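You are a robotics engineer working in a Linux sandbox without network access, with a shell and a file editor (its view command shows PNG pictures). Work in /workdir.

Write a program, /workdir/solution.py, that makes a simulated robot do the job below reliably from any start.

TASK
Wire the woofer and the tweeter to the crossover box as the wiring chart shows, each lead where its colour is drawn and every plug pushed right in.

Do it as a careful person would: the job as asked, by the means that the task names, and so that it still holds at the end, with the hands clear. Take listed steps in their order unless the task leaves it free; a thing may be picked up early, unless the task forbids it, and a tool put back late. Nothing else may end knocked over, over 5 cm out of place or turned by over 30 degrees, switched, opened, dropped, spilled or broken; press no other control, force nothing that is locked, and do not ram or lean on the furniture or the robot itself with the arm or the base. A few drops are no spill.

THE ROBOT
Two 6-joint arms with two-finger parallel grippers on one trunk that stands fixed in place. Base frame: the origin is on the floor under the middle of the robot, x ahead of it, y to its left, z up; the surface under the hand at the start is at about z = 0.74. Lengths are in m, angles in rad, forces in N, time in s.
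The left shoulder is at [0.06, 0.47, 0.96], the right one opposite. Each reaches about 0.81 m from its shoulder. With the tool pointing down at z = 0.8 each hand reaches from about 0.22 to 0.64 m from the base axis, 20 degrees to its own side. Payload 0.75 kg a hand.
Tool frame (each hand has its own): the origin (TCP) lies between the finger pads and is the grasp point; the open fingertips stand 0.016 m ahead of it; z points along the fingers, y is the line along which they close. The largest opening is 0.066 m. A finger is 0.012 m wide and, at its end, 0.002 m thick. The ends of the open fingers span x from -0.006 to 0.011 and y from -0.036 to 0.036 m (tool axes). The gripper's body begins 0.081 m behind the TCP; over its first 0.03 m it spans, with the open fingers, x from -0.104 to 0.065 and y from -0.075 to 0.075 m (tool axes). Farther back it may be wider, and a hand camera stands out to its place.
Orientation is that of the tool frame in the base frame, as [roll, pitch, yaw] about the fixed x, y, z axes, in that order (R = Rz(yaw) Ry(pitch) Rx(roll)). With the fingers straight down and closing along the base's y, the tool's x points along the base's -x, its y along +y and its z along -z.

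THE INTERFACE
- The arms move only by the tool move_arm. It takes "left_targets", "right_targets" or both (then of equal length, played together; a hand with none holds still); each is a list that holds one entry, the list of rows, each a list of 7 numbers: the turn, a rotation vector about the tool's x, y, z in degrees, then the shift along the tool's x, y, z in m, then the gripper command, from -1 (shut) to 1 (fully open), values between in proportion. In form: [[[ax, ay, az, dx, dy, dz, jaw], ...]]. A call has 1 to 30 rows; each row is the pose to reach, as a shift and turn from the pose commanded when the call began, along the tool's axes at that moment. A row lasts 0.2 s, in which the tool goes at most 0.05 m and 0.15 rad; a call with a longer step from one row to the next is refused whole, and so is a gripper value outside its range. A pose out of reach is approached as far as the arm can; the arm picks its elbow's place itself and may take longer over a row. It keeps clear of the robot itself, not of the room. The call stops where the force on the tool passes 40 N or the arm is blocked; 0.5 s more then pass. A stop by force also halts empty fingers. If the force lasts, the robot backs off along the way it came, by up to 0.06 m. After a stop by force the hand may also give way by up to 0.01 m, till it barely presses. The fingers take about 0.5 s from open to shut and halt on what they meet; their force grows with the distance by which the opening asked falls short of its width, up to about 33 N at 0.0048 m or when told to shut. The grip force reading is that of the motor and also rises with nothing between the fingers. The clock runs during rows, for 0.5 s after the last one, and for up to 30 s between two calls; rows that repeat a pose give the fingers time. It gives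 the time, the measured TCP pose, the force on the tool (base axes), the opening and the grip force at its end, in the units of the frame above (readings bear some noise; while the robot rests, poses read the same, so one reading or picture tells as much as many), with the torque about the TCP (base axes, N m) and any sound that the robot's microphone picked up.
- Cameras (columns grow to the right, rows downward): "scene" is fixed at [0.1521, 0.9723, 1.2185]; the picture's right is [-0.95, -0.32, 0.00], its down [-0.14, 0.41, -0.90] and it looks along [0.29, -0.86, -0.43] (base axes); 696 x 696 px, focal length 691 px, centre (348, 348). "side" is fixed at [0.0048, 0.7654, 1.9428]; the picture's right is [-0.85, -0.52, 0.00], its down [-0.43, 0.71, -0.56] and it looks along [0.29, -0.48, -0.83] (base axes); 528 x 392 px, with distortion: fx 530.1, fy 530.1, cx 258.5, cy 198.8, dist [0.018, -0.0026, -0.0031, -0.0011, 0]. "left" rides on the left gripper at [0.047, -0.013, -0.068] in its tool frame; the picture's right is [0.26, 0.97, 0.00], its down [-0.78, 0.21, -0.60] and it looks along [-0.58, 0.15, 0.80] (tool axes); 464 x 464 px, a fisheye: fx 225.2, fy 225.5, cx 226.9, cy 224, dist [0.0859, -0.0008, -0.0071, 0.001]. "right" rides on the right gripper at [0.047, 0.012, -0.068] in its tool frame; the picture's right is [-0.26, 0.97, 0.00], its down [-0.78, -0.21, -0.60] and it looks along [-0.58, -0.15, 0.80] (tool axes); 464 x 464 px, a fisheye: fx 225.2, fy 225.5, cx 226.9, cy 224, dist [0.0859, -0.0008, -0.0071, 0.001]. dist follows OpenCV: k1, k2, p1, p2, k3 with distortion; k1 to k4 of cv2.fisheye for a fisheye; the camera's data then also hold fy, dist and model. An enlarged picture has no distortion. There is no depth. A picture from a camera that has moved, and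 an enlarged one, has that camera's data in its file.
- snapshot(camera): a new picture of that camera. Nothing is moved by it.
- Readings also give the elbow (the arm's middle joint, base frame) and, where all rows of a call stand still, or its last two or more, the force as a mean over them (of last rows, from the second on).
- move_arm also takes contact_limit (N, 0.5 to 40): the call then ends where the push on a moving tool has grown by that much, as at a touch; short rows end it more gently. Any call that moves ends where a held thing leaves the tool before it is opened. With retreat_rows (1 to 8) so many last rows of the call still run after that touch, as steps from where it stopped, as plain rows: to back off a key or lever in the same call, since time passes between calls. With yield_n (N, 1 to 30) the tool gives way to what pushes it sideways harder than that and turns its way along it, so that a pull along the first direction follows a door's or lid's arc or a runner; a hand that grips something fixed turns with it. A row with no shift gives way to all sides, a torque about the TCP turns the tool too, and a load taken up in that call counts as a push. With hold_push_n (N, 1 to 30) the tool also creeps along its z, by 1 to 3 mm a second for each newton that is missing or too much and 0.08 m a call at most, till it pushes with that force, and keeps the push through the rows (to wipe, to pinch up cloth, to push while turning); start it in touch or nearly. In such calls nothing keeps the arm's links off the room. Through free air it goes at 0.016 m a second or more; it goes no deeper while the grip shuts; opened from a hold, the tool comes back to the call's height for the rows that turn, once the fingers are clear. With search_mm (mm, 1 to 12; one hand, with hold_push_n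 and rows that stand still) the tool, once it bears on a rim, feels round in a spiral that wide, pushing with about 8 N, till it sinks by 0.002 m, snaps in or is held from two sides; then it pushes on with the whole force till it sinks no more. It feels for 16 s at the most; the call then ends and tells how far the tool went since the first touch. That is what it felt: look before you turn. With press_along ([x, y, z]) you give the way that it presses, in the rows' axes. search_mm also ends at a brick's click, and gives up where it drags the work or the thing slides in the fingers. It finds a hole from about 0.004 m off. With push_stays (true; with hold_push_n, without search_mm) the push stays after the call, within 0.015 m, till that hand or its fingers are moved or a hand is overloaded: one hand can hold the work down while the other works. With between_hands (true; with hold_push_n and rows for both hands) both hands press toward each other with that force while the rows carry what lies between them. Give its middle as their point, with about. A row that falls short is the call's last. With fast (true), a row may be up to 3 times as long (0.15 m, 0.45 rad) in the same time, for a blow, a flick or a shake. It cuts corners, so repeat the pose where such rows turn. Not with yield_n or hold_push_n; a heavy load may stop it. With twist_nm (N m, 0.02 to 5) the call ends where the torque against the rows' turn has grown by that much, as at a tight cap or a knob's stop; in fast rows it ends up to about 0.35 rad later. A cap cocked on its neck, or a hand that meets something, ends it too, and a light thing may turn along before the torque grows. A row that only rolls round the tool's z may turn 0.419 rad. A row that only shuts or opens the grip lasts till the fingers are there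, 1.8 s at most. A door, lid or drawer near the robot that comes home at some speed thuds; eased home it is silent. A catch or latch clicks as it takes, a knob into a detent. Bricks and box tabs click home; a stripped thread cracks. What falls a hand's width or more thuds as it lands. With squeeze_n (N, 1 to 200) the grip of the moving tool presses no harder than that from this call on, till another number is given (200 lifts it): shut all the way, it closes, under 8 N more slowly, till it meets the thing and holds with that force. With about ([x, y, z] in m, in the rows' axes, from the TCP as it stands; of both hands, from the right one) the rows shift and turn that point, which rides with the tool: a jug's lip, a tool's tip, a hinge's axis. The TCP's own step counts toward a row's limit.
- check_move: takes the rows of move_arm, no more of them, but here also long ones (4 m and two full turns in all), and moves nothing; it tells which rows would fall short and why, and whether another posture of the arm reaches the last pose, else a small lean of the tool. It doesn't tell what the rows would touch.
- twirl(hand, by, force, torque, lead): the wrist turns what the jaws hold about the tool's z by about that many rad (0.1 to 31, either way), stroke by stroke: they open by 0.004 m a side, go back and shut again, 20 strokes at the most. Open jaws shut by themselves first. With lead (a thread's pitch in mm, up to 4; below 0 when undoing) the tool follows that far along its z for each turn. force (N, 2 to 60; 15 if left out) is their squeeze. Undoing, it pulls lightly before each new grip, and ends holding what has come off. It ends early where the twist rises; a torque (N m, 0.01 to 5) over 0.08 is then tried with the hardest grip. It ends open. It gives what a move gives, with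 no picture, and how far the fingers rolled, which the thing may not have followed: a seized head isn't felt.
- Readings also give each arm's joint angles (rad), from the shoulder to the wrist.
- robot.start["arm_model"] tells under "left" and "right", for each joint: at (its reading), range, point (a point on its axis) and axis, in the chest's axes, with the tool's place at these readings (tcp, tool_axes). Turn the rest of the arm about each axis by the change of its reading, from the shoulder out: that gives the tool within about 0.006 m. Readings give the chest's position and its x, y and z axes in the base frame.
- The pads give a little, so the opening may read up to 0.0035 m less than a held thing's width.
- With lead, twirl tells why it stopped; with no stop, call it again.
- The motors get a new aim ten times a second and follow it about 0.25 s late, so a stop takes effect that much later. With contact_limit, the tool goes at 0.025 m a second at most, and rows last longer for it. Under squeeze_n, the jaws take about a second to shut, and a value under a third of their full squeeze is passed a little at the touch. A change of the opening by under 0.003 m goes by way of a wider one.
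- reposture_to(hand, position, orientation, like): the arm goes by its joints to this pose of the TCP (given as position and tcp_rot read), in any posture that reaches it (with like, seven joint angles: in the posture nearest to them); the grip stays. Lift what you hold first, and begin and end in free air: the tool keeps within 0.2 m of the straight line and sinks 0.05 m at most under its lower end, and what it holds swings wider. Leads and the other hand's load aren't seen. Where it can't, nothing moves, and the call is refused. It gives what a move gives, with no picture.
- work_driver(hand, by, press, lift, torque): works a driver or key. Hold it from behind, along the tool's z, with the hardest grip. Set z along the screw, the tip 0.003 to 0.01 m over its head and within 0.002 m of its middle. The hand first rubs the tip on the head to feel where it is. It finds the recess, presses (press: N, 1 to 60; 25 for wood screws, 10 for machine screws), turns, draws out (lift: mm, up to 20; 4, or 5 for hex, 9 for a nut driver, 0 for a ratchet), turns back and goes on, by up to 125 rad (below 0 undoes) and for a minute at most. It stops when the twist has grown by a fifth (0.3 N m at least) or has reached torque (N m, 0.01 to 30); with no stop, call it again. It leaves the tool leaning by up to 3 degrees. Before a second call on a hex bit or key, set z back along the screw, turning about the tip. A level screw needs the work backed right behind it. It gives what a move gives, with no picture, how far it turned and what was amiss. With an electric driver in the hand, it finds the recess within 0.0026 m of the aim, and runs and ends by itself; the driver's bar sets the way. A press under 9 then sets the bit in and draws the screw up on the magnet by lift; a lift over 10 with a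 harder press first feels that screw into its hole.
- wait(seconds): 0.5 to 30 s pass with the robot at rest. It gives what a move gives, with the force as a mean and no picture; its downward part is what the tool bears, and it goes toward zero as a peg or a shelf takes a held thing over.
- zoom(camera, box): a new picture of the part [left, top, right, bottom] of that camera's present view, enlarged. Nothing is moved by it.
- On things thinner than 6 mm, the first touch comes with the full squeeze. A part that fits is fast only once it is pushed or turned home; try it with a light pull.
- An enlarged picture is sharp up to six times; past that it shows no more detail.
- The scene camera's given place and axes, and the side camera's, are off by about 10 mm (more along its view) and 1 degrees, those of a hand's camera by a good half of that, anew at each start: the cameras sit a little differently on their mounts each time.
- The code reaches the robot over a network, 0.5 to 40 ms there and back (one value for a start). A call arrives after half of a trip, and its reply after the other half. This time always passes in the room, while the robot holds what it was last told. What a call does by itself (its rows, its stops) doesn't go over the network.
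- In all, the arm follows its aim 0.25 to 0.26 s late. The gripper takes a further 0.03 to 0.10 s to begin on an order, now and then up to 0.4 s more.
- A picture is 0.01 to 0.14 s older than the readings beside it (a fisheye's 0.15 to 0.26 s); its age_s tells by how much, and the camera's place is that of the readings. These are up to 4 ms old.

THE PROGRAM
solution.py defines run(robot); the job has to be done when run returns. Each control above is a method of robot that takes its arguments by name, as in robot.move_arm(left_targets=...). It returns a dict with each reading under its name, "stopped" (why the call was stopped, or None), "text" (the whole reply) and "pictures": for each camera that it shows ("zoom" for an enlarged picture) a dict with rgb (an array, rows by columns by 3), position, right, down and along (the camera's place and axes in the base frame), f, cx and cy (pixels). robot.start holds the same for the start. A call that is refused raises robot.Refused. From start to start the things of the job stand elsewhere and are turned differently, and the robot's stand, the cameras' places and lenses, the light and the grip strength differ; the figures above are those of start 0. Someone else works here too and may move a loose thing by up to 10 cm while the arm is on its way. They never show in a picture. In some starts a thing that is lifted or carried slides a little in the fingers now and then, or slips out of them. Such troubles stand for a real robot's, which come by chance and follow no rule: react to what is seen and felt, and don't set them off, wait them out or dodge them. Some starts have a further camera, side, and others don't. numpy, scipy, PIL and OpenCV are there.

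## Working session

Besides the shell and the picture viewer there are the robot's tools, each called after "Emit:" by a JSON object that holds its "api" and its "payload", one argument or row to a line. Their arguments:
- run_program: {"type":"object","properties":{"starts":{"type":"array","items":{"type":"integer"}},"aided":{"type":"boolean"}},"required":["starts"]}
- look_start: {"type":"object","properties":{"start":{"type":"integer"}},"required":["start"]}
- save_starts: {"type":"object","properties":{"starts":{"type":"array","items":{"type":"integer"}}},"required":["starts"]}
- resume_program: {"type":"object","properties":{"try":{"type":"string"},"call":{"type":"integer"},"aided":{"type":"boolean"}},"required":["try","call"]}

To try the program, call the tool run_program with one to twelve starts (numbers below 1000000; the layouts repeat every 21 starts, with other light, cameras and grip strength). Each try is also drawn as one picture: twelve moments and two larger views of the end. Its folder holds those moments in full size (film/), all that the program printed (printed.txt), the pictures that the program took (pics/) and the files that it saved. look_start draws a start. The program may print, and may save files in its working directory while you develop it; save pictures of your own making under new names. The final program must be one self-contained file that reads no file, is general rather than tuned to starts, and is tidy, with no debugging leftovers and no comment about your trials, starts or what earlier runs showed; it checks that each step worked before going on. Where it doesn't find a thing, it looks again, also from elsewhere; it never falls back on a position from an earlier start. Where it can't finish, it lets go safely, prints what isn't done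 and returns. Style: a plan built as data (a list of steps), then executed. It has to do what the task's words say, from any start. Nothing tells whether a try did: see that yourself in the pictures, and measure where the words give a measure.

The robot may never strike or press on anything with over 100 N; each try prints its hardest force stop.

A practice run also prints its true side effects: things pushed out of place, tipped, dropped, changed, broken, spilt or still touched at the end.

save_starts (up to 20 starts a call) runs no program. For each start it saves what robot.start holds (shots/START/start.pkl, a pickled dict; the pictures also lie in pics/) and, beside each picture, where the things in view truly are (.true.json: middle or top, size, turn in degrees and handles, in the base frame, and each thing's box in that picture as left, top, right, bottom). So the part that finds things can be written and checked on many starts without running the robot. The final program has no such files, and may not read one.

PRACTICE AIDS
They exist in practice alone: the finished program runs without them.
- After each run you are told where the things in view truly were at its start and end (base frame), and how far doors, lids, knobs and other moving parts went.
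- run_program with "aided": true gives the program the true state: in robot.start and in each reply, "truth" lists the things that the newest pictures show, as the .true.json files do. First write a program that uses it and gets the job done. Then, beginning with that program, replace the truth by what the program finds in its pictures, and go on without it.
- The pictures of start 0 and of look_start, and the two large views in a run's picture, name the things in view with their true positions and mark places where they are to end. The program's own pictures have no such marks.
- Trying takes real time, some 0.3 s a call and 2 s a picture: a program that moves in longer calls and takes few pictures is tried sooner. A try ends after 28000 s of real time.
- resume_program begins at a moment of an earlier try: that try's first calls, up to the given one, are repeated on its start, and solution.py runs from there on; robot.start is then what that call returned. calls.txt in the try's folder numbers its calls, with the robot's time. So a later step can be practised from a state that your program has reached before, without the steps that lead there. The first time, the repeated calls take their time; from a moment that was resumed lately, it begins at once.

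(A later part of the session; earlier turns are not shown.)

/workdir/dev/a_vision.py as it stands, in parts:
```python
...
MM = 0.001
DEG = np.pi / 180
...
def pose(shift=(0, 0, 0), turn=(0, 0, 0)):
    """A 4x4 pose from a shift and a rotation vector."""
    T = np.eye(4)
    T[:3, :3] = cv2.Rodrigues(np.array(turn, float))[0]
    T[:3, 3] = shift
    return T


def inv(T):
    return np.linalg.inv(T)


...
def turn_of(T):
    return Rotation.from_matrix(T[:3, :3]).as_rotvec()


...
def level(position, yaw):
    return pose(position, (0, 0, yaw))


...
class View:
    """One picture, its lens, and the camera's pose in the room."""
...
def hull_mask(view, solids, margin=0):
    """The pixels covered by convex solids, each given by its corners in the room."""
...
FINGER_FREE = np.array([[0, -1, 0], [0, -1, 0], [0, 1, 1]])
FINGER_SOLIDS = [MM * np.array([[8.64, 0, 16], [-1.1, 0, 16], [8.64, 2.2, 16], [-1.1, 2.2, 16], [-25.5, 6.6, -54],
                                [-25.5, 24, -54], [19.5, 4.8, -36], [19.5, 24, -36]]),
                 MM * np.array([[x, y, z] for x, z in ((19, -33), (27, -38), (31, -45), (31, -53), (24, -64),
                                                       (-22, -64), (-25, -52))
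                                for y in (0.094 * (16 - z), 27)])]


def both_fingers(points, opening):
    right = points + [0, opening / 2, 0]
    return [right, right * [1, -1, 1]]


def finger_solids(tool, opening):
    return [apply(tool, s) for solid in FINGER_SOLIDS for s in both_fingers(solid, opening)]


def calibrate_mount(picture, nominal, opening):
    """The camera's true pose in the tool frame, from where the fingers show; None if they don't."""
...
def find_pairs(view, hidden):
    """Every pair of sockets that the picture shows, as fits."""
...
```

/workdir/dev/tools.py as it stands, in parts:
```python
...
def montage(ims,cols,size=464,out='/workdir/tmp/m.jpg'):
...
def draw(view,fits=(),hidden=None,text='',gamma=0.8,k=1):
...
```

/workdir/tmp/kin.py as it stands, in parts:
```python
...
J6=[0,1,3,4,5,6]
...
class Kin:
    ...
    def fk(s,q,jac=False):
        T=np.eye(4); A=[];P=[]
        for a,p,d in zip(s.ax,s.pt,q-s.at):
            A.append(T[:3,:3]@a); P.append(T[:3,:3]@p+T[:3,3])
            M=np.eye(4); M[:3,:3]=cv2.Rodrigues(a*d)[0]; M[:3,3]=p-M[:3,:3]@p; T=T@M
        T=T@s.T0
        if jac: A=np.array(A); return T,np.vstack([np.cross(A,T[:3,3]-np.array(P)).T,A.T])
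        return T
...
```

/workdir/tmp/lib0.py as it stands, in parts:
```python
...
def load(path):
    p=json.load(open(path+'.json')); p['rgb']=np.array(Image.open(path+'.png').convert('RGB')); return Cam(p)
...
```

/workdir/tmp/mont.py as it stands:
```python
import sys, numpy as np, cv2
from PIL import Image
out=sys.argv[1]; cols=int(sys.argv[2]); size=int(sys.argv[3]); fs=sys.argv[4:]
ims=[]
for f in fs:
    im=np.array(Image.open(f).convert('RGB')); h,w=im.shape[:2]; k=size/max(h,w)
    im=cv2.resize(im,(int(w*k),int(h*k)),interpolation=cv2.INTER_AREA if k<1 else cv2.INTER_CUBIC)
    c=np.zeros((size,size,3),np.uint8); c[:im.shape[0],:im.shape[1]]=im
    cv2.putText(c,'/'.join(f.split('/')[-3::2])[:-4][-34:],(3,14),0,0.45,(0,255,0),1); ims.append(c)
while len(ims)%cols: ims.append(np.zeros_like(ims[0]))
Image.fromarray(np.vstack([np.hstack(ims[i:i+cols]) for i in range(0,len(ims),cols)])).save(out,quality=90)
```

```bash
cd /workdir; python3 -c "
import pickle
L=pickle.load(open('runs/004_start0/log.pkl','rb'))
for i,e in enumerate(L[:45]): print(i,type(e), [ (k, type(v).__name__) for k,v in e.items()][:8] if isinstance(e,dict) else [type(x) for x in e])
" | cut -c1-200; cd runs/004_start0/pics; python3 /workdir/tmp/mont.py /workdir/tmp/m.jpg 4 464 005_left.png 006_zoom.png 021_left.png 027_zoom.png 028_zoom.png 031_zoom.png 035_left.png 036_zoom.png 037_zoom.png 060_left.png 061_zoom.png 086_zoom.png
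```

```text
0 <class 'dict'> [('cam', 'str'), ('pic', 'dict'), ('truth', 'list'), ('r', 'dict'), ('tag', 'str')]
1 <class 'dict'> [('cam', 'str'), ('pic', 'dict'), ('truth', 'list'), ('r', 'dict'), ('tag', 'str')]
2 <class 'dict'> [('cam', 'str'), ('pic', 'dict'), ('truth', 'list'), ('r', 'dict'), ('tag', 'str')]
3 <class 'dict'> [('cam', 'str'), ('pic', 'dict'), ('truth', 'list'), ('r', 'dict'), ('tag', 'str')]
4 <class 'dict'> [('cam', 'str'), ('pic', 'dict'), ('truth', 'list'), ('r', 'dict'), ('tag', 'str')]
5 <class 'dict'> [('cam', 'str'), ('pic', 'dict'), ('truth', 'list'), ('r', 'dict'), ('tag', 'str')]
6 <class 'dict'> [('cam', 'str'), ('pic', 'dict'), ('truth', 'list'), ('r', 'dict'), ('tag', 'str')]
7 <class 'dict'> [('cam', 'str'), ('pic', 'dict'), ('truth', 'list'), ('r', 'dict'), ('tag', 'str')]
8 <class 'dict'> [('cam', 'str'), ('pic', 'dict'), ('truth', 'list'), ('r', 'dict'), ('tag', 'str')]
9 <class 'dict'> [('cam', 'str'), ('pic', 'dict'), ('truth', 'list'), ('r', 'dict'), ('tag', 'str')]
10 <class 'dict'> [('cam', 'str'), ('pic', 'dict'), ('truth', 'list'), ('r', 'dict'), ('tag', 'str')]
11 <class 'dict'> [('cam', 'str'), ('pic', 'dict'), ('truth', 'list'), ('r', 'dict'), ('tag', 'str')]
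12 <class 'dict'> [('cam', 'str'), ('pic', 'dict'), ('truth', 'list'), ('r', 'dict'), ('tag', 'str')]
13 <class 'dict'> [('cam', 'str'), ('pic', 'dict'), ('truth', 'list'), ('r', 'dict'), ('tag', 'str')]
14 <class 'dict'> [('cam', 'str'), ('pic', 'dict'), ('truth', 'list'), ('r', 'dict'), ('tag', 'str')]
15 <class 'dict'> [('cam', 'str'), ('pic', 'dict'), ('truth', 'list'), ('r', 'dict'), ('tag', 'str')]
16 <class 'dict'> [('cam', 'str'), ('pic', 'dict'), ('truth', 'list'), ('r', 'dict'), ('tag', 'str')]
17 <class 'dict'> [('cam', 'str'), ('pic', 'dict'), ('truth', 'list'), ('r', 'dict'), ('tag', 'str')]
18 <class 'dict'> [('cam', 'str'), ('pic', 'dict'), ('truth', 'list'), ('r', 'dict'), ('tag', 'str')]
19 <class 'dict'> [('cam', 'str'), ('pic', 'dict'), ('truth', 'list'), ('r', 'dict'), ('tag', 'str')]
20 <class 'dict'> [('cam', 'str'), ('pic', 'dict'), ('truth', 'list'), ('r', 'dict'), ('tag', 'str')]
21 <class 'dict'> [('cam', 'str'), ('pic', 'dict'), ('truth', 'list'), ('r', 'dict'), ('tag', 'str')]
22 <class 'dict'> [('cam', 'str'), ('pic', 'dict'), ('truth', 'list'), ('r', 'dict'), ('tag', 'str')]
23 <class 'dict'> [('cam', 'str'), ('pic', 'dict'), ('truth', 'list'), ('r', 'dict'), ('tag', 'str')]
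24 <class 'dict'> [('cam', 'str'), ('pic', 'dict'), ('truth', 'list'), ('r', 'dict'), ('tag', 'str')]
25 <class 'dict'> [('cam', 'str'), ('pic', 'dict'), ('truth', 'list'), ('r', 'dict'), ('tag', 'str')]
26 <class 'dict'> [('cam', 'str'), ('pic', 'dict'), ('truth', 'list'), ('r', 'dict'), ('tag', 'str')]
```

View /workdir/tmp/m.jpg

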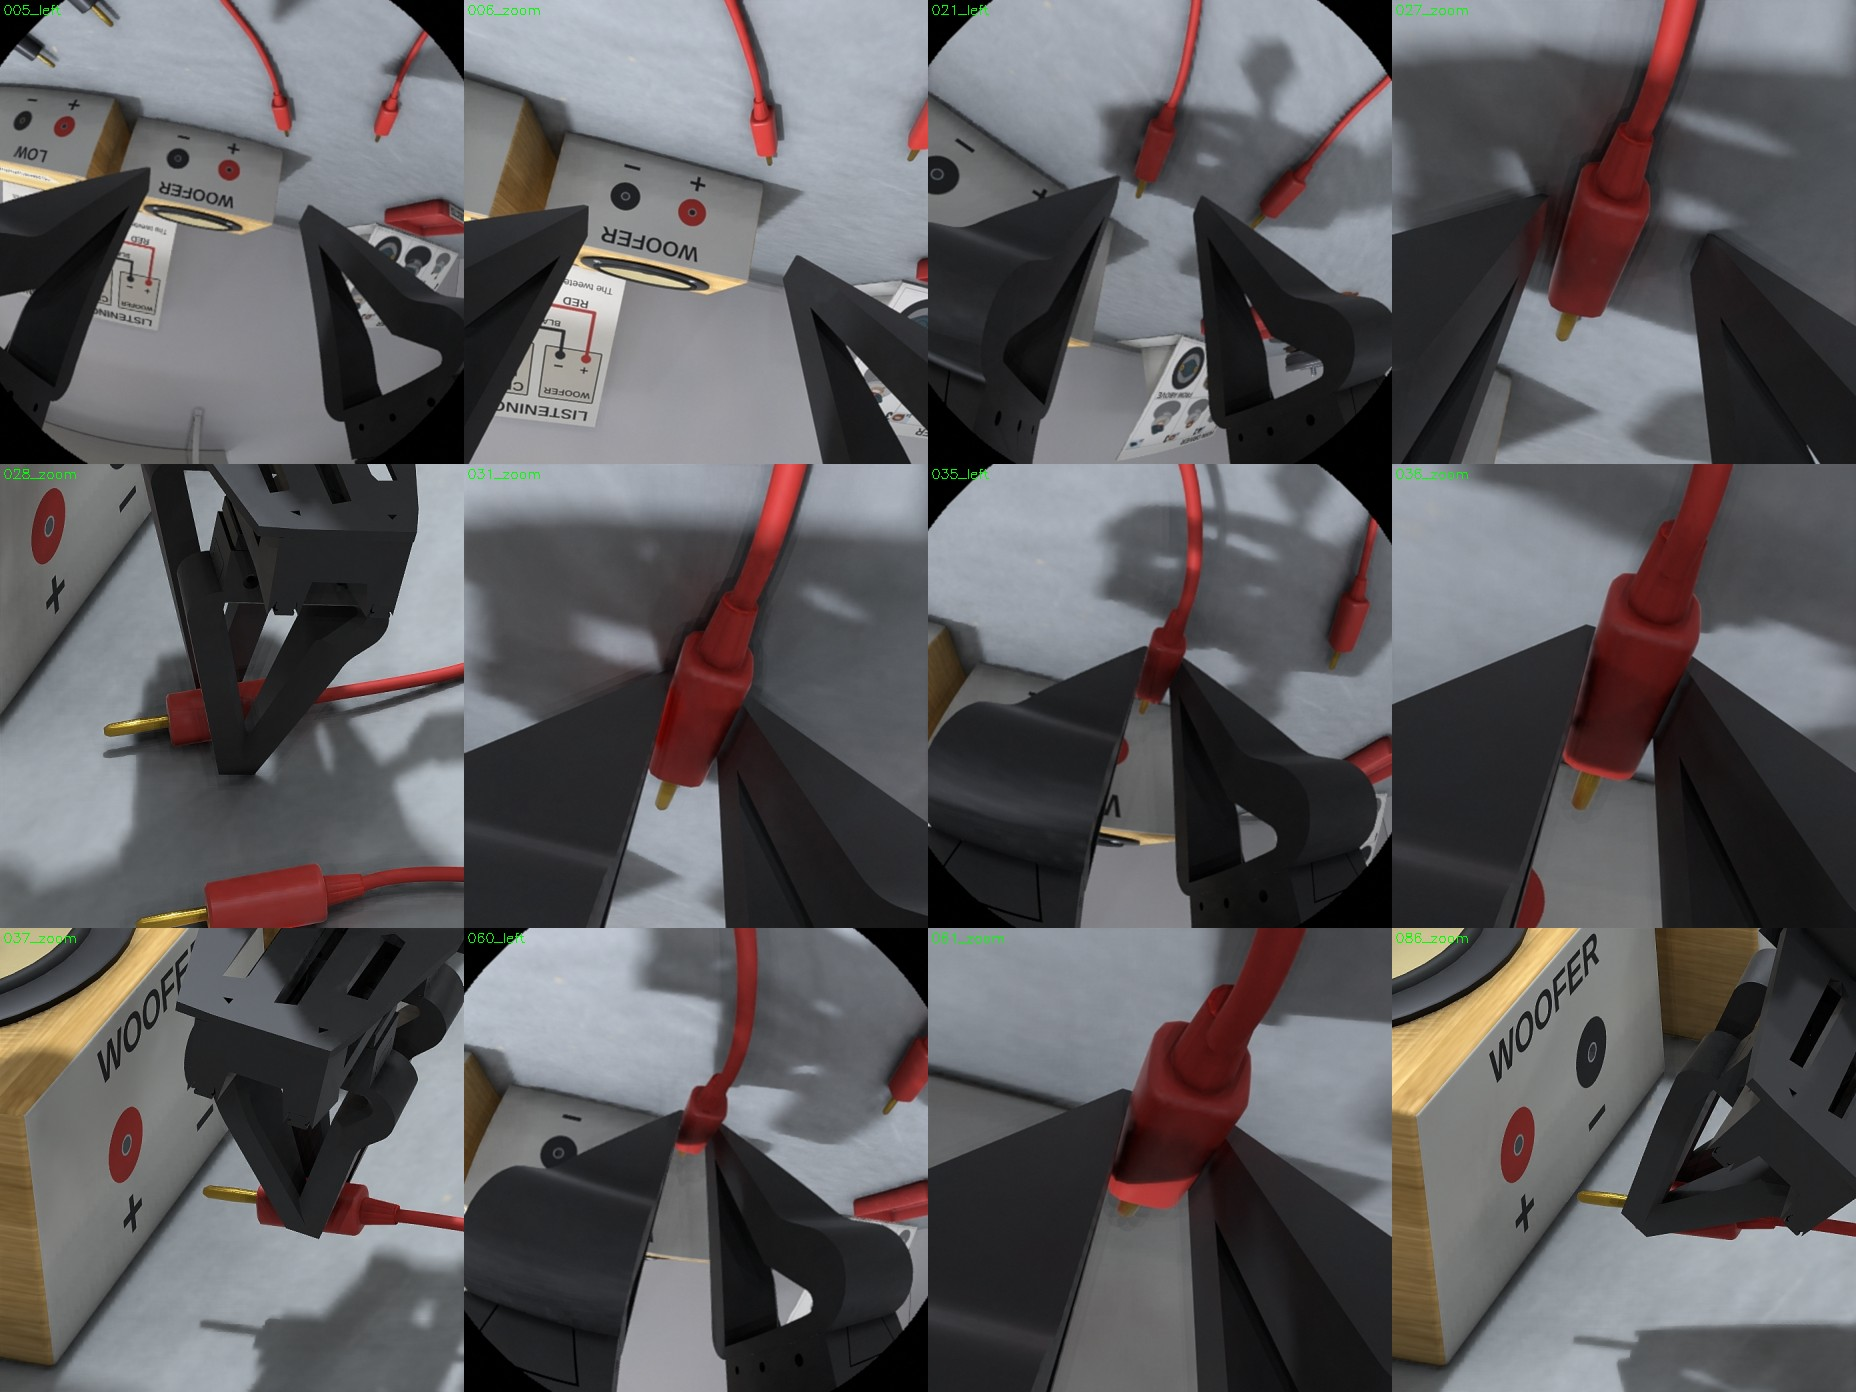

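```bash
cd /workdir/dev; python3 - <<'E'
import re
s=open('a_vision.py').read()
old=s[s.index("FINGER_SOLIDS = ["):s.index("def both_fingers")]
new='''FINGER_SOLIDS = [MM * np.array([[8.64, 0, 16], [-1.1, 0, 16], [8.64, 2.2, 16], [-1.1, 2.2, 16], [-25.5, 6.6, -54],
                                [-25.5, 24, -54], [19.5, 4.8, -36], [19.5, 23, -36]]),
                 MM * np.array([[x, y, z] for x, z in ((19, -33), (26, -38), (29, -45), (29, -53), (24, -64), (14, -80),
                                                       (-22, -80), (-25, -52))
                                for y in (0.1 * (16 - z), 23.5)])]


'''
open('a_vision.py','w').write(s.replace(old,new))
E
cat > t2.py <<'E'
from tools import *
from a_vision import *
import time
NOM={h:pose((.0474,sy*.0125,-.0675),Rotation.from_euler('xyz',[-36.6,0,yw],degrees=True).as_rotvec()) for h,sy,yw in(('left',-1,75.2),('right',1,104.8))}
def tool(r,h): return pose(r[h+'_position'],Rotation.from_euler('xyz',r[h+'_tcp_rot']).as_rotvec())
ims=[]
for i in(9,0,5):
    st=pickle.load(open(f'../shots/{i}/start.pkl','rb'))
    M={h:calibrate_mount(st['pictures'][h],NOM[h],st[h+'_grip_width']) for h in NOM}
    L=pickle.load(open(f'../runs/005_start{i}/log.pkl','rb')); P=[e for e in L if e['kind']=='pic']
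    for k in (0,9,10,20,22,31,33,-1):
        e=P[k]; h=e['cam']; T=tool(e['r'],h); v=View(e['pic'],T@M[h]); hid=hull_mask(v,finger_solids(T,e['r'][h+'_grip_width']),1)
        t=time.time(); F=find_pairs(v,hid); t=time.time()-t
        ims.append(draw(v,F,hid,text='%.2fs\n'%t+'\n'.join(f'{f.pose[:3,3]*1000} {turn_of(f.pose)/DEG} {f.good.sum()}' for f in F)))
montage(ims[:16],4)
E
python3 t2.py
```

```text
(no output)
```

View /workdir/tmp/m.jpg

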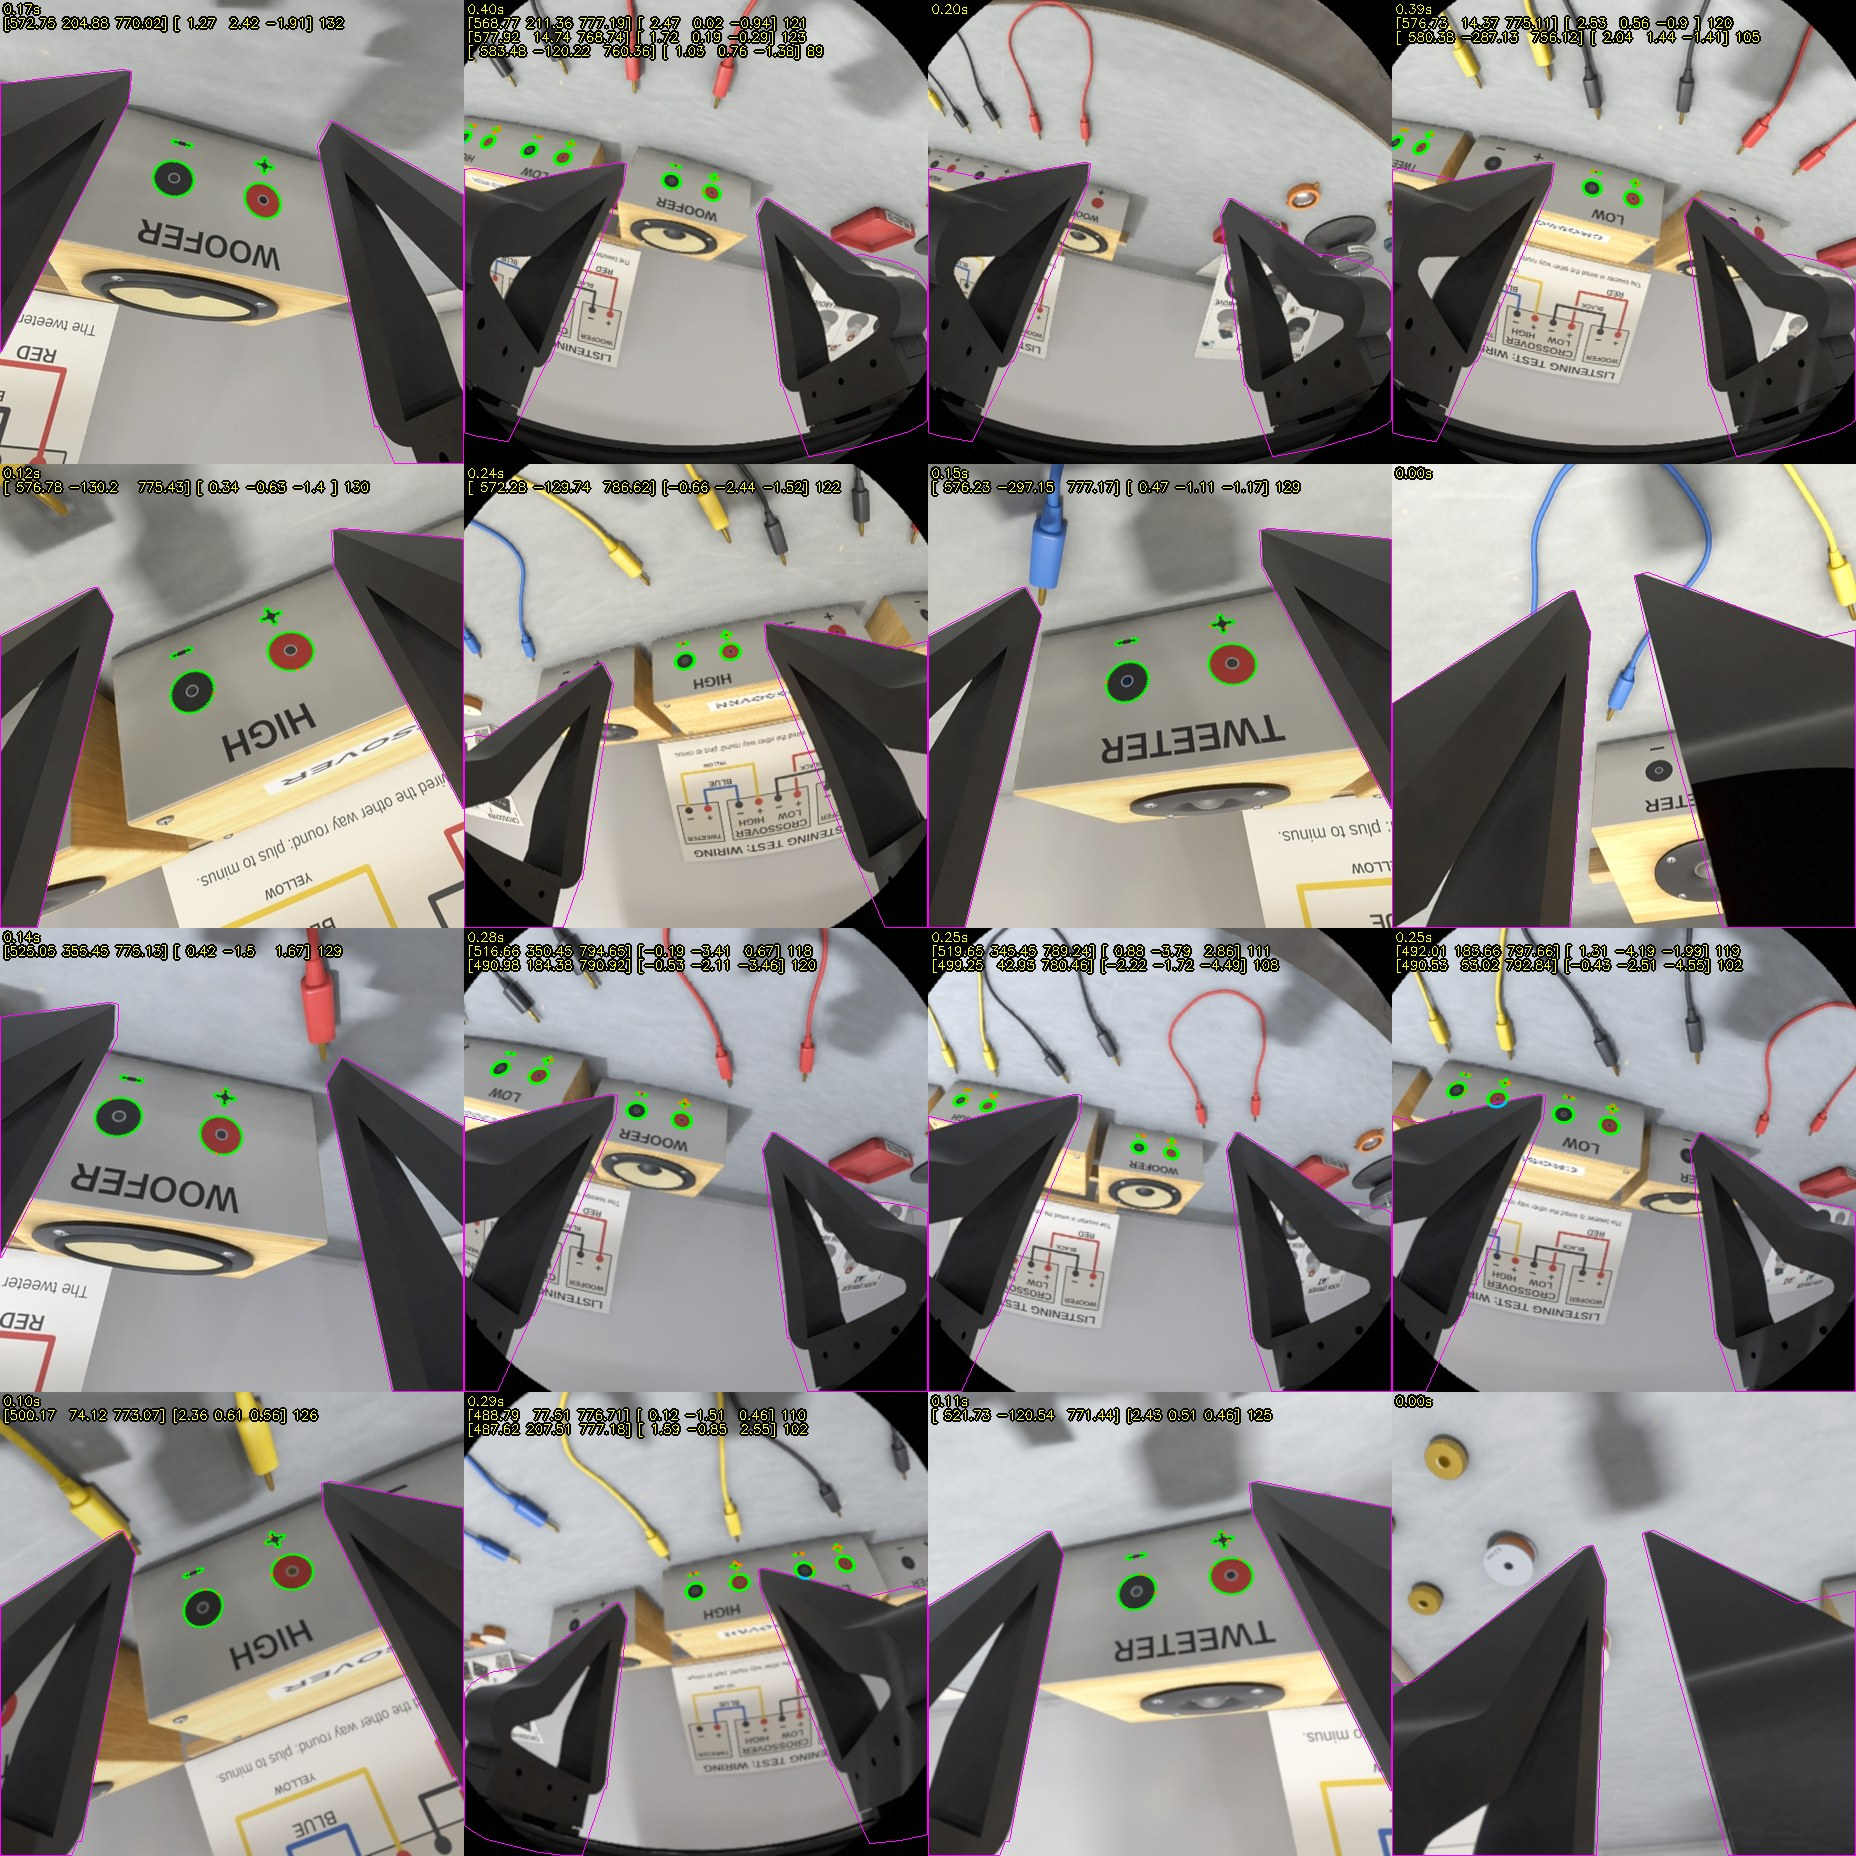

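```bash
cd /workdir; cat tmp/play.py; cat tmp/lib0.py; python3 tmp/play.py 2>&1 | tail -40; python3 -c "
import pickle
st=pickle.load(open('shots/0/start.pkl','rb'))
print(st['arm_model']['left']); print(st.keys())"
```

```text
import sys; sys.path.insert(0,'tmp')
from face0 import *
np.set_printoptions(linewidth=200,suppress=True,precision=1)
F=pickle.load(open('tmp/fits.pkl','rb'))
MOUNT={}
for h,sy,yw in(('left',-1,75.2),('right',1,104.8)):
    M=np.eye(4); M[:3,:3]=Rot.from_euler('xyz',[-36.6,0,yw],degrees=True).as_matrix(); M[:3,3]=[.0474,sy*.0125,-.0675]; MOUNT[h]=M
for st,js in(('005_start9',(0,2,3)),('005_start5',(0,3)),('005_start0',(2,))):
    L=pickle.load(open(f'runs/{st}/log.pkl','rb')); K={h:Kin(L[0]['r'],h) for h in('left','right')}
    for j in js:
        print(st,j); rows=[]
        for s_,j_,e,T,W in F:
            if s_!=st or j_!=j: continue
            h=e['cam']; q=np.array(e['r'][h+'_joint angles'])[J6]
            Ht=W@np.linalg.inv(T)@np.linalg.inv(MOUNT[h]); qt=K[h].ik(Ht,q)
            qs=np.array([np.array(m['r'][h+'_joint angles'])[J6] for m in L if m['kind']=='move' and m['h']==h and m['r']['t']<=e['r']['t']])
            rows.append((qt-q,np.diff(qs,axis=0)[-3:]))
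        mean=np.mean([r[0] for r in rows],0); print('mean',mean*1000)
        for d,hist in rows: print((d-mean)*1000,' | ',' '.join('(%4d %4d %4d)'%tuple(hist[:,i]*1000) if len(hist)==3 else '' for i in range(6)))
import numpy as np, cv2, json, pickle
from PIL import Image
from scipy.spatial.transform import Rotation as Rot
from scipy.optimize import least_squares
def ortho(M):
    u,_,v=np.linalg.svd(M); return u@v
class Cam:
    def __init__(s,p):
        s.rgb=p['rgb']; s.pos=np.array(p['position'],float); s.R=ortho(np.array([p['right'],p['down'],p['along']],float).T)
        s.f=np.array([p['f'],p.get('fy',p['f'])]); s.c=np.array([p['cx'],p['cy']]); s.model=p.get('model'); s.dist=p.get('dist')
    def pc(s,X):
        X=np.asarray(X,float)
        if s.model=='fisheye':
            r=np.hypot(X[...,0],X[...,1])+1e-12; th=np.arctan2(r,X[...,2]); t=th*th; k=s.dist
            return X[...,:2]*(th*(1+t*(k[0]+t*(k[1]+t*(k[2]+t*k[3]))))/r)[...,None]*s.f+s.c
        return X[...,:2]/X[...,2:]*s.f+s.c
    def proj(s,P): return s.pc((np.asarray(P)-s.pos)@s.R)
def load(path):
    p=json.load(open(path+'.json')); p['rgb']=np.array(Image.open(path+'.png').convert('RGB')); return Cam(p)
def rect(cam,o,a,b,ra,rb,s):
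    u=np.arange(ra[0],ra[1],s); v=np.arange(rb[0],rb[1],s)
    P=np.array(o)+u[None,:,None]*np.array(a)+v[:,None,None]*np.array(b)
    q=cam.proj(P).astype(np.float32)-0.5
    return cv2.remap(cam.rgb,q[...,0],q[...,1],cv2.INTER_CUBIC)
[ 0.8  1.7 -3.1 -7.1 -1.9  3.2]  |  (  38    7  -16) (   1   28    2) (  54  -66   10) ( -87  -32  106) ( -73   85   -5) ( 102   11 -121)
[ 4.5  2.4 -7.2  5.5  6.3  3. ]  |  (  -1   17  -17) (  -9   -1    0) (  -8  -18   18) ( -63  -70  -23) (  22   13  -53) (  23  106  -18)
[ -4.3  -0.6  -1.2  19.2   5.2 -12.7]  |  ( -16   -2   30) ( -35   -4   14) ( 108  -49  -28) (  63   98 -176) ( -74   85  -20) ( -66  -15  109)
[-0.6  3.5  0.5 -2.2  0.5  4.5]  |  ( -19   -2    0) (   2    0   -2) (  28   -8  -10) (  82    9    9) ( -23   29   -6) ( -45  -32  -14)
[-1.8  2.4 -1.1  1.  -1.3 -3.5]  |  (   0    0    0) (   0    0    0) (   0    0   10) (  -4    4    6) (  -1    0  -20) (  12   11  -14)
[-1.8  1.6 -9.7  3.8  7.3 -9.3]  |  (   0   -2    5) (   0    0    0) ( -20   -6   20) (   3   -8  -15) (  25   14  -28) (  -5   -7   42)
[-3.5  3.5  0.8 -2.2 -4.4 -2.2]  |  (   0   -7    6) (   0   -2    0) (  11    0  -13) ( -22   24   13) (  -7    7   16) (   0  -14   -2)
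005_start5 0
mean [ 12.  -27.9  33.4  57.4 -57.7  55.4]
[  9.7 -16.9  10.5  -8.1   8.3   9.4]  |       
[-10.4   1.6 -12.6  35.9   4.3 -32.8]  |  (   0  -30   30) (  18    1   -1) (   4  -32   51) ( -84  176 -162) ( -13    0  -36) (  54 -162  170)
[-10.5  -2.8  12.7 -20.5 -20.1  14.8]  |  (  27  -40   40) (   0    0   14) ( -26   -7  -53) (  65  -38   36) (  54  -32   90) (   9   -4  -16)
[  1.2   9.1 -14.1  10.    4.1  -5.5]  |  ( -17    2   12) (  -6   -1  -14) (  76  -41   49) (  38  -24  -98) ( -91   54  -11) ( -35    0  100)
[  2.9   5.4 -13.8  16.6   7.4 -11.9]  |  (  10   -1    1) (   0    8   -3) ( -67   -7   58) ( 115   24 -137) (  71  -14  -39) (-126  -42  143)
[-0.1 -0.1  9.7 -1.3 -6.1 -3.6]  |  ( -38   -5    5) (  -2    0    0) ( -14   -1   -7) ( 109    7  -11) ( -37   -2    0) (-108  -24   16)
[  5.1   0.7   4.1 -13.7  -4.1  11.1]  |  (   2    3   -7) (   0    0    0) (   0    4    0) ( -14    0   11) ( -12   16    2) (  16    2  -26)
[ 1.3  1.4  1.8 -7.6 -0.9  7.9]  |  (   2    4    0) (   2    2    0) (  -1   -5    1) ( -21   21   -7) ( -13   13    1) (  45  -26   -2)
[  0.8   1.7   1.6 -11.3   7.1  10.5]  |  (   7   -7    1) (   0    0    0) (   6   -9    0) ( -12    6  -13) ( -14   35  -28) (  26  -17    7)
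005_start5 3
mean [ 12.2 -31.2  17.4  29.6  24.7  31.4]
[  6.5 -21.4   8.    3.4  13.9  -2.6]  |  (-405  -64  -85) (-612  312  299) ( 492 -100  -96) ( 309    8  -71) ( -32 -190 -212) (-597  -18   13)
[ -0.1   2.    3.9 -15.8  -7.3  14.3]  |  (  -2    2  -31) (   6    0    8) ( -36   52  -40) (  70  -74  114) (  42  -60   11) ( -34   90 -147)
[  2.4   2.7  -5.4 -33.5   0.3  29.3]  |  (  49    0  -16) (   2   42    3) (  36  -64   10) (-137    7  127) ( -44   78  -12) ( 168  -35 -159)
[  8.1   4.4 -10.2   9.7  12.8  -1.8]  |  (  -5   19  -16) ( -19    0    0) (  -4  -25   25) ( -70  -64  -45) (  33   26  -56) (  42  104    3)
[ -3.1  -2.4   2.4  30.2  -1.9 -15.8]  |  (  -7   -9   28) ( -26   -5   12) (  91  -46  -26) (  41  147 -208) ( -69   71    0) ( -36  -78  149)
[-0.1  3.4  4.8 -2.1 -4.3  4.4]  |  ( -12   -3   -2) (   2   -2    0) (  28   -4  -16) (  79   27   -3) ( -30   20    0) ( -41  -41  -10)
[-1.7  5.  -2.3 -1.5 -3.5 -0.2]  |  (  -2    2    0) (   0    0   -2) (   4    2    3) (   3    7   -3) (  -4    2  -14) (   5    9   -5)
[ -7.    2.7  -6.7  12.8   3.1 -26.5]  |  (   0   -2    9) (  -1    0    1) ( -15   -2   17) (  18  -18  -30) (  17    7  -24) ( -25   11   61)
[ -4.8   3.4   5.6  -3.2 -13.2  -0.9]  |  (   0  -12    5) (  -1    0    0) (  16   -7  -16) ( -32   53    9) (  -9   11   17) (   0  -44    5)
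005_start0 2
mean [ 21.2  17.1 -43.2 -33.7  62.9  35.6]
[  5.4 -18.6  18.5  -5.7  -0.8   8.2]  |       
[ -1.7   1.9   3.9  -1.3 -10.3  -0.3]  |  (   3    6    0) (  61    4  -32) ( -92   17   78) ( -37   -8   34) (  33  -49   -2) ( -35   94  -46)
[-4.6  6.5 -6.   6.9 -1.4 -2.2]  |  ( -18  -12   18) (  22  -46   -2) (-145  210  -37) (   0   57  -33) ( 117 -186  113) ( -38   -9   74)
[  6.2   8.6 -11.4  -3.8  16.7   2.1]  |  (  14    2  -26) (   0   -2  -30) (  13  -46  111) (-100   54   17) ( -26    7 -113) (  46  -92    0)
[ -1.2  -4.    7.9   5.6 -13.5 -12.9]  |  (  12    7    0) (  -1   22    2) ( -13  -65    2) (   5   15  -24) (  42    0   21) (  16   26   38)
[-0.7 -1.4  1.4  1.5 -1.6  0.6]  |  ( -20   10    0) (  -2    2    0) (  -9   -2    2) (  44  -25   -7) (  19   -3    0) ( -94   21    0)
[-0.2  2.6 -6.8 -4.1  8.4  4.7]  |  (  -4    4    0) (  16    3    0) ( -49   26    4) (  34  -31    2) (  18   -9  -14) ( -29   43    2)
[-2.2  3.8 -7.1  0.4  3.8 -1.2]  |  (  -6    2    4) (   2    2    0) ( -44    2    5) (  29  -32   -2) (  49    0    0) ( -51   30   21)
[-1.   0.7 -0.4  0.7 -1.4  0.9]  |  (   0    0    0) (   0    0    0) (  39    5   -9) (  15   -4  -13) ( -21  -25   18) (   0  -16    4)
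{'at': [0.25045, 0.06807, 0.0, 1.47114, 0.0007, 1.61408, 0.24819], 'range': [[-3.05433, 3.05433], [-1.81514, 1.22173], [0.0, 0.0], [0.03491, 3.10669], [-3.05433, 3.05433], [-1.8326, 2.19911], [-3.05433, 3.05433]], 'point': [[0.06, 0.47, -0.048], [0.06, 0.47, 0.0], [0.06, 0.47, 0.0], [0.1373, 0.4502, 0.2953], [0.331, 0.4007, 0.3016], [0.4278, 0.3759, 0.3047], [0.4266, 0.3761, 0.2]], 'axis': [[0.0, 0.0, -1.0], [0.2478, 0.9688, 0.0], [0.0, 0.0, 0.0], [0.2478, 0.9688, 0.0], [-0.9683, 0.2477, -0.0315], [0.2478, 0.9688, -0.0008], [0.0116, -0.0022, 0.9999]], 'slides': [False, False, False, False, False, False, False], 'tcp': [0.4256, 0.3763, 0.105], 'tool_axes': [[-0.9999, 0.0015, 0.0108], [0.0015, 1.0, 0.0022], [-0.0108, 0.0022, -0.9999]]}
dict_keys(['stopped', 'text', 't', 'left_position', 'left_tcp_rot', 'left_wrist_force', 'left_torque', 'left_grip_width', 'left_finger_force', 'left_joint angles', 'left_elbow', 'right_position', 'right_tcp_rot', 'right_wrist_force', 'right_torque', 'right_grip_width', 'right_finger_force', 'right_joint angles', 'right_elbow', 'chest position', 'chest axes', 'pictures', 'arm_model'])
```

```bash
cd /workdir/dev; cat > t3.py <<'E'
from tools import *
from a_vision import *
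sys.path.insert(0,'/workdir/tmp')
from kin import Kin,J6
NOM={h:pose((.0474,sy*.0125,-.0675),Rotation.from_euler('xyz',[-36.6,0,yw],degrees=True).as_rotvec()) for h,sy,yw in(('left',-1,75.2),('right',1,104.8))}
def tool(r,h): return pose(r[h+'_position'],Rotation.from_euler('xyz',r[h+'_tcp_rot']).as_rotvec())
D={}
for i in(9,0,5):
    st=pickle.load(open(f'../shots/{i}/start.pkl','rb'))
    M={h:calibrate_mount(st['pictures'][h],NOM[h],st[h+'_grip_width']) for h in NOM}
    L=pickle.load(open(f'../runs/005_start{i}/log.pkl','rb')); K={h:Kin(L[0]['r'],h) for h in NOM}
    th={t['name']:t for e in L if e['kind']=='pic' for t in e['truth']}
    pairs=[]
    for n,dy in(('woofer test box',0),('crossover box',.065),('crossover box',-.065),('tweeter test box',0)):
        t=th[n]; yaw=(t['yaw_deg'] if 'yaw_deg' in t else t['turn'][2] if isinstance(t.get('turn'),list) else t['turn'])
        if i==9 and dy==0: print(t)
        yaw=(yaw+45)%90-45
        pairs.append(level([*t['centre'][:2],.779],yaw*DEG)@pose((-.075,dy,0)))
    for h in NOM:
        qs=[K[h].at]; obs=[]
        for e in L[1:]:
            if e['kind']=='move' and e['h']==h: qs.append(np.array(e['r'][h+'_joint angles'])[J6])
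            if e['kind']=='pic' and e['cam']==h:
                T=tool(e['r'],h); v=View(e['pic'],T@M[h]); hid=hull_mask(v,finger_solids(T,e['r'][h+'_grip_width']),1)
                for f in find_pairs(v,hid):
                    j=np.argmin([np.linalg.norm(p[:3,3]-f.pose[:3,3]) for p in pairs])
                    obs.append(dict(n=len(qs)-1,j=j,rel=inv(T)@f.pose,zoom=v.fisheye is None,good=f.good.sum(),cov=f.covariance))
        D[i,h]=dict(qs=np.array(qs),obs=obs,K=K[h],pairs=pairs)
pickle.dump(D,open('../tmp/sysid.pkl','wb'))
E
python3 -c "
import pickle
L=pickle.load(open('../runs/005_start9/log.pkl','rb'))
print([e for e in L if e['kind']=='pic'][0]['truth'])"
```

```text
[{'name': 'red test lead', 'centre': [0.342, 0.136, 0.743], 'corners': [[0.295, 0.173, 0.742], [0.307, 0.09, 0.742], [0.426, 0.104, 0.746], [0.418, 0.184, 0.746]], 'top_z': 0.746}, {'name': 'red plug', 'centre': [0.445, 0.187, 0.746], 'size': [0.012, 0.012, 0.058], 'yaw': -84.0, 'tilt': 90, 'foot_top_z': [0.74, 0.752]}, {'name': 'red plug', 'centre': [0.453, 0.107, 0.746], 'size': [0.012, 0.012, 0.058], 'yaw': -84.0, 'tilt': 90, 'foot_top_z': [0.74, 0.752]}, {'name': 'black test lead', 'centre': [0.357, -0.044, 0.743], 'corners': [[0.3, -0.023, 0.742], [0.325, -0.096, 0.742], [0.446, -0.056, 0.746], [0.42, 0.019, 0.746]], 'top_z': 0.746}, {'name': 'black plug', 'centre': [0.446, 0.028, 0.746], 'size': [0.012, 0.012, 0.058], 'yaw': -71.0, 'tilt': 90, 'foot_top_z': [0.74, 0.752]}, {'name': 'black plug', 'centre': [0.472, -0.048, 0.746], 'size': [0.012, 0.012, 0.058], 'yaw': -71.0, 'tilt': 90, 'foot_top_z': [0.74, 0.752]}, {'name': 'yellow test lead', 'centre': [0.347, -0.166, 0.743], 'corners': [[0.296, -0.135, 0.742], [0.314, -0.216, 0.742], [0.436, -0.181, 0.746], [0.413, -0.104, 0.746]], 'top_z':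 0.746}, {'name': 'yellow plug', 'centre': [0.439, -0.097, 0.746], 'size': [0.012, 0.012, 0.058], 'yaw': -73.0, 'tilt': 90, 'foot_top_z': [0.74, 0.752]}, {'name': 'yellow plug', 'centre': [0.462, -0.173, 0.746], 'size': [0.012, 0.012, 0.058], 'yaw': -73.0, 'tilt': 90, 'foot_top_z': [0.74, 0.752]}, {'name': 'blue test lead', 'centre': [0.406, -0.317, 0.743], 'corners': [[0.344, -0.314, 0.742], [0.452, -0.394, 0.746], [0.495, -0.327, 0.746], [0.397, -0.259, 0.742]], 'top_z': 0.746}, {'name': 'blue plug', 'centre': [0.518, -0.342, 0.746], 'size': [0.012, 0.012, 0.058], 'yaw': -123.0, 'tilt': 90, 'foot_top_z': [0.74, 0.752]}, {'name': 'blue plug', 'centre': [0.475, -0.409, 0.746], 'size': [0.012, 0.012, 0.058], 'yaw': -123.0, 'tilt': 90, 'foot_top_z': [0.74, 0.752]}, {'name': 'woofer test box', 'centre': [0.643, 0.193, 0.784], 'size': [0.16, 0.15, 0.088], 'yaw': -92.0, 'tilt': 0, 'foot_top_z': [0.74, 0.828]}, {'name': 'crossover box', 'centre': [0.65, -0.065, 0.782], 'size': [0.26, 0.15, 0.085], 'yaw': -90.0, 'tilt': 0, 'foot_top_z': [0.74, 0.825]}, {'name': 'reject tray', 'centre': [0.575, 0.535, 0.752], 'size': [0.13, 0.11, 0.025], 'yaw': -90.0, 'tilt': 0, 'foot_top_z': [0.74, 0.765]}, {'name': 'new diaphragm', 'centre': [0.435, 0.555, 0.748], 'size': [0.056, 0.072, 0.016], 'yaw': -98.0, 'tilt': 0, 'foot_top_z': [0.74, 0.756]}]
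```

```bash
cd /workdir/dev; sed -i "s/yaw=(t\['yaw_deg'\].*/yaw=t['yaw']/; /if i==9 and dy==0/d" t3.py; python3 t3.py; cat > t4.py <<'E'
from tools import *
from a_vision import *
sys.path.insert(0,'/workdir/tmp')
from kin import Kin,J6
D=pickle.load(open('../tmp/sysid.pkl','rb'))
def links(qs,b):
    x=qs[0].copy(); out=[x]
    for q in qs[1:]:
        x=np.clip(x,q-b,q+b); out.append(x)
    return np.array(out)
for key,d in D.items():
    obs=[o for o in d['obs'] if o['zoom']]
    js=sorted({o['j'] for o in obs})
    def res(p,show=False):
        de,b=p[:6],p[6:12]; Q=links(d['qs'],np.abs(b)); r=[]
        for o in obs:
            T=d['K'].fk(Q[o['n']]+de); k=js.index(o['j']); P=d['pairs'][o['j']]@pose(p[12+6*k:15+6*k],p[15+6*k:18+6*k])
            E=inv(P)@T@o['rel']
            r.append(np.r_[E[:3,3]/.0005,turn_of(E)/(np.array([.15,.5,.3])*DEG)])
        if show: return np.array(r)
        return np.r_[np.ravel(r),de/.05,(b-.012)/.01,p[12:]/np.tile([.002]*3+[.5*DEG]*3,len(js))]
    s=least_squares(res,np.r_[np.zeros(6),np.full(6,.012),np.zeros(6*len(js))],x_scale=.01)
    r=res(s.x,True)*[.5,.5,.5,.15,.5,.3]
    print(key,len(obs),'delta',s.x[:6]*1000,'play',s.x[6:12]*1000,'rms',r.std(0)); print('    ',(s.x[12:].reshape(-1,6)*([1000]*3+[1/DEG]*3)).ravel())
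E
python3 t4.py
```

```text
(9, 'left') 18 delta [ 25.93 -10.7   24.93 -43.81 -44.45  72.46] play [ 1.31  5.9   4.23 -0.    0.    1.64] rms [1.15 0.88 1.59 0.25 0.32 0.14]
     [-0.31 -0.65 -0.18  0.41  0.05  0.47  0.77 -1.36  0.6   0.43  0.05  0.41]
(9, 'right') 21 delta [ -8.24  -4.22   1.24  23.58  14.79 -55.44] play [ 4.55  0.94  1.5  10.86  2.75 14.36] rms [1.09 0.78 1.62 0.24 0.2  0.27]
     [-1.58 -1.85  0.83 -0.17 -0.07  0.23 -3.   -1.21  1.24  0.01 -0.23  0.34]
(0, 'left') 21 delta [-22.97  -0.66   0.09  30.45  21.26 -20.27] play [ 5.39  4.44  5.36  7.65 -0.    9.42] rms [2.16 1.57 2.6  0.39 0.59 0.29]
     [-3.63  2.48  1.28  0.36 -0.33 -0.57 -1.27  0.91 -0.1   0.28 -0.37 -0.2 ]
(0, 'right') 18 delta [ 13.28  21.38 -46.24 -54.28  72.13  28.42] play [11.62  2.13  1.09 12.02  0.3  14.04] rms [1.75 2.   2.11 0.3  0.33 0.38]
     [-2.68 -3.07  0.73 -0.93 -0.38  0.08  0.06  0.2   1.95 -1.16 -0.49 -0.3 ]
(5, 'left') 18 delta [ -3.92 -22.12  29.67  72.72 -68.52  15.01] play [2.17 3.44 4.36 5.02 0.   6.26] rms [1.73 1.5  2.16 0.26 0.31 0.26]
     [-0.01 -0.27 -0.79 -0.89  0.12 -0.23  1.33 -0.64 -0.66 -0.79  0.32  0.12]
(5, 'right') 18 delta [ -2.85 -10.05   8.6   14.16  12.19  36.45] play [ 5.86  7.2   5.08  8.   12.56 11.63] rms [1.23 1.78 2.86 0.41 0.37 0.29]
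     [-2.05 -2.73  0.21 -0.33  0.23 -0.62 -3.7  -0.19  2.4  -0.02 -0.27 -0.06]
```

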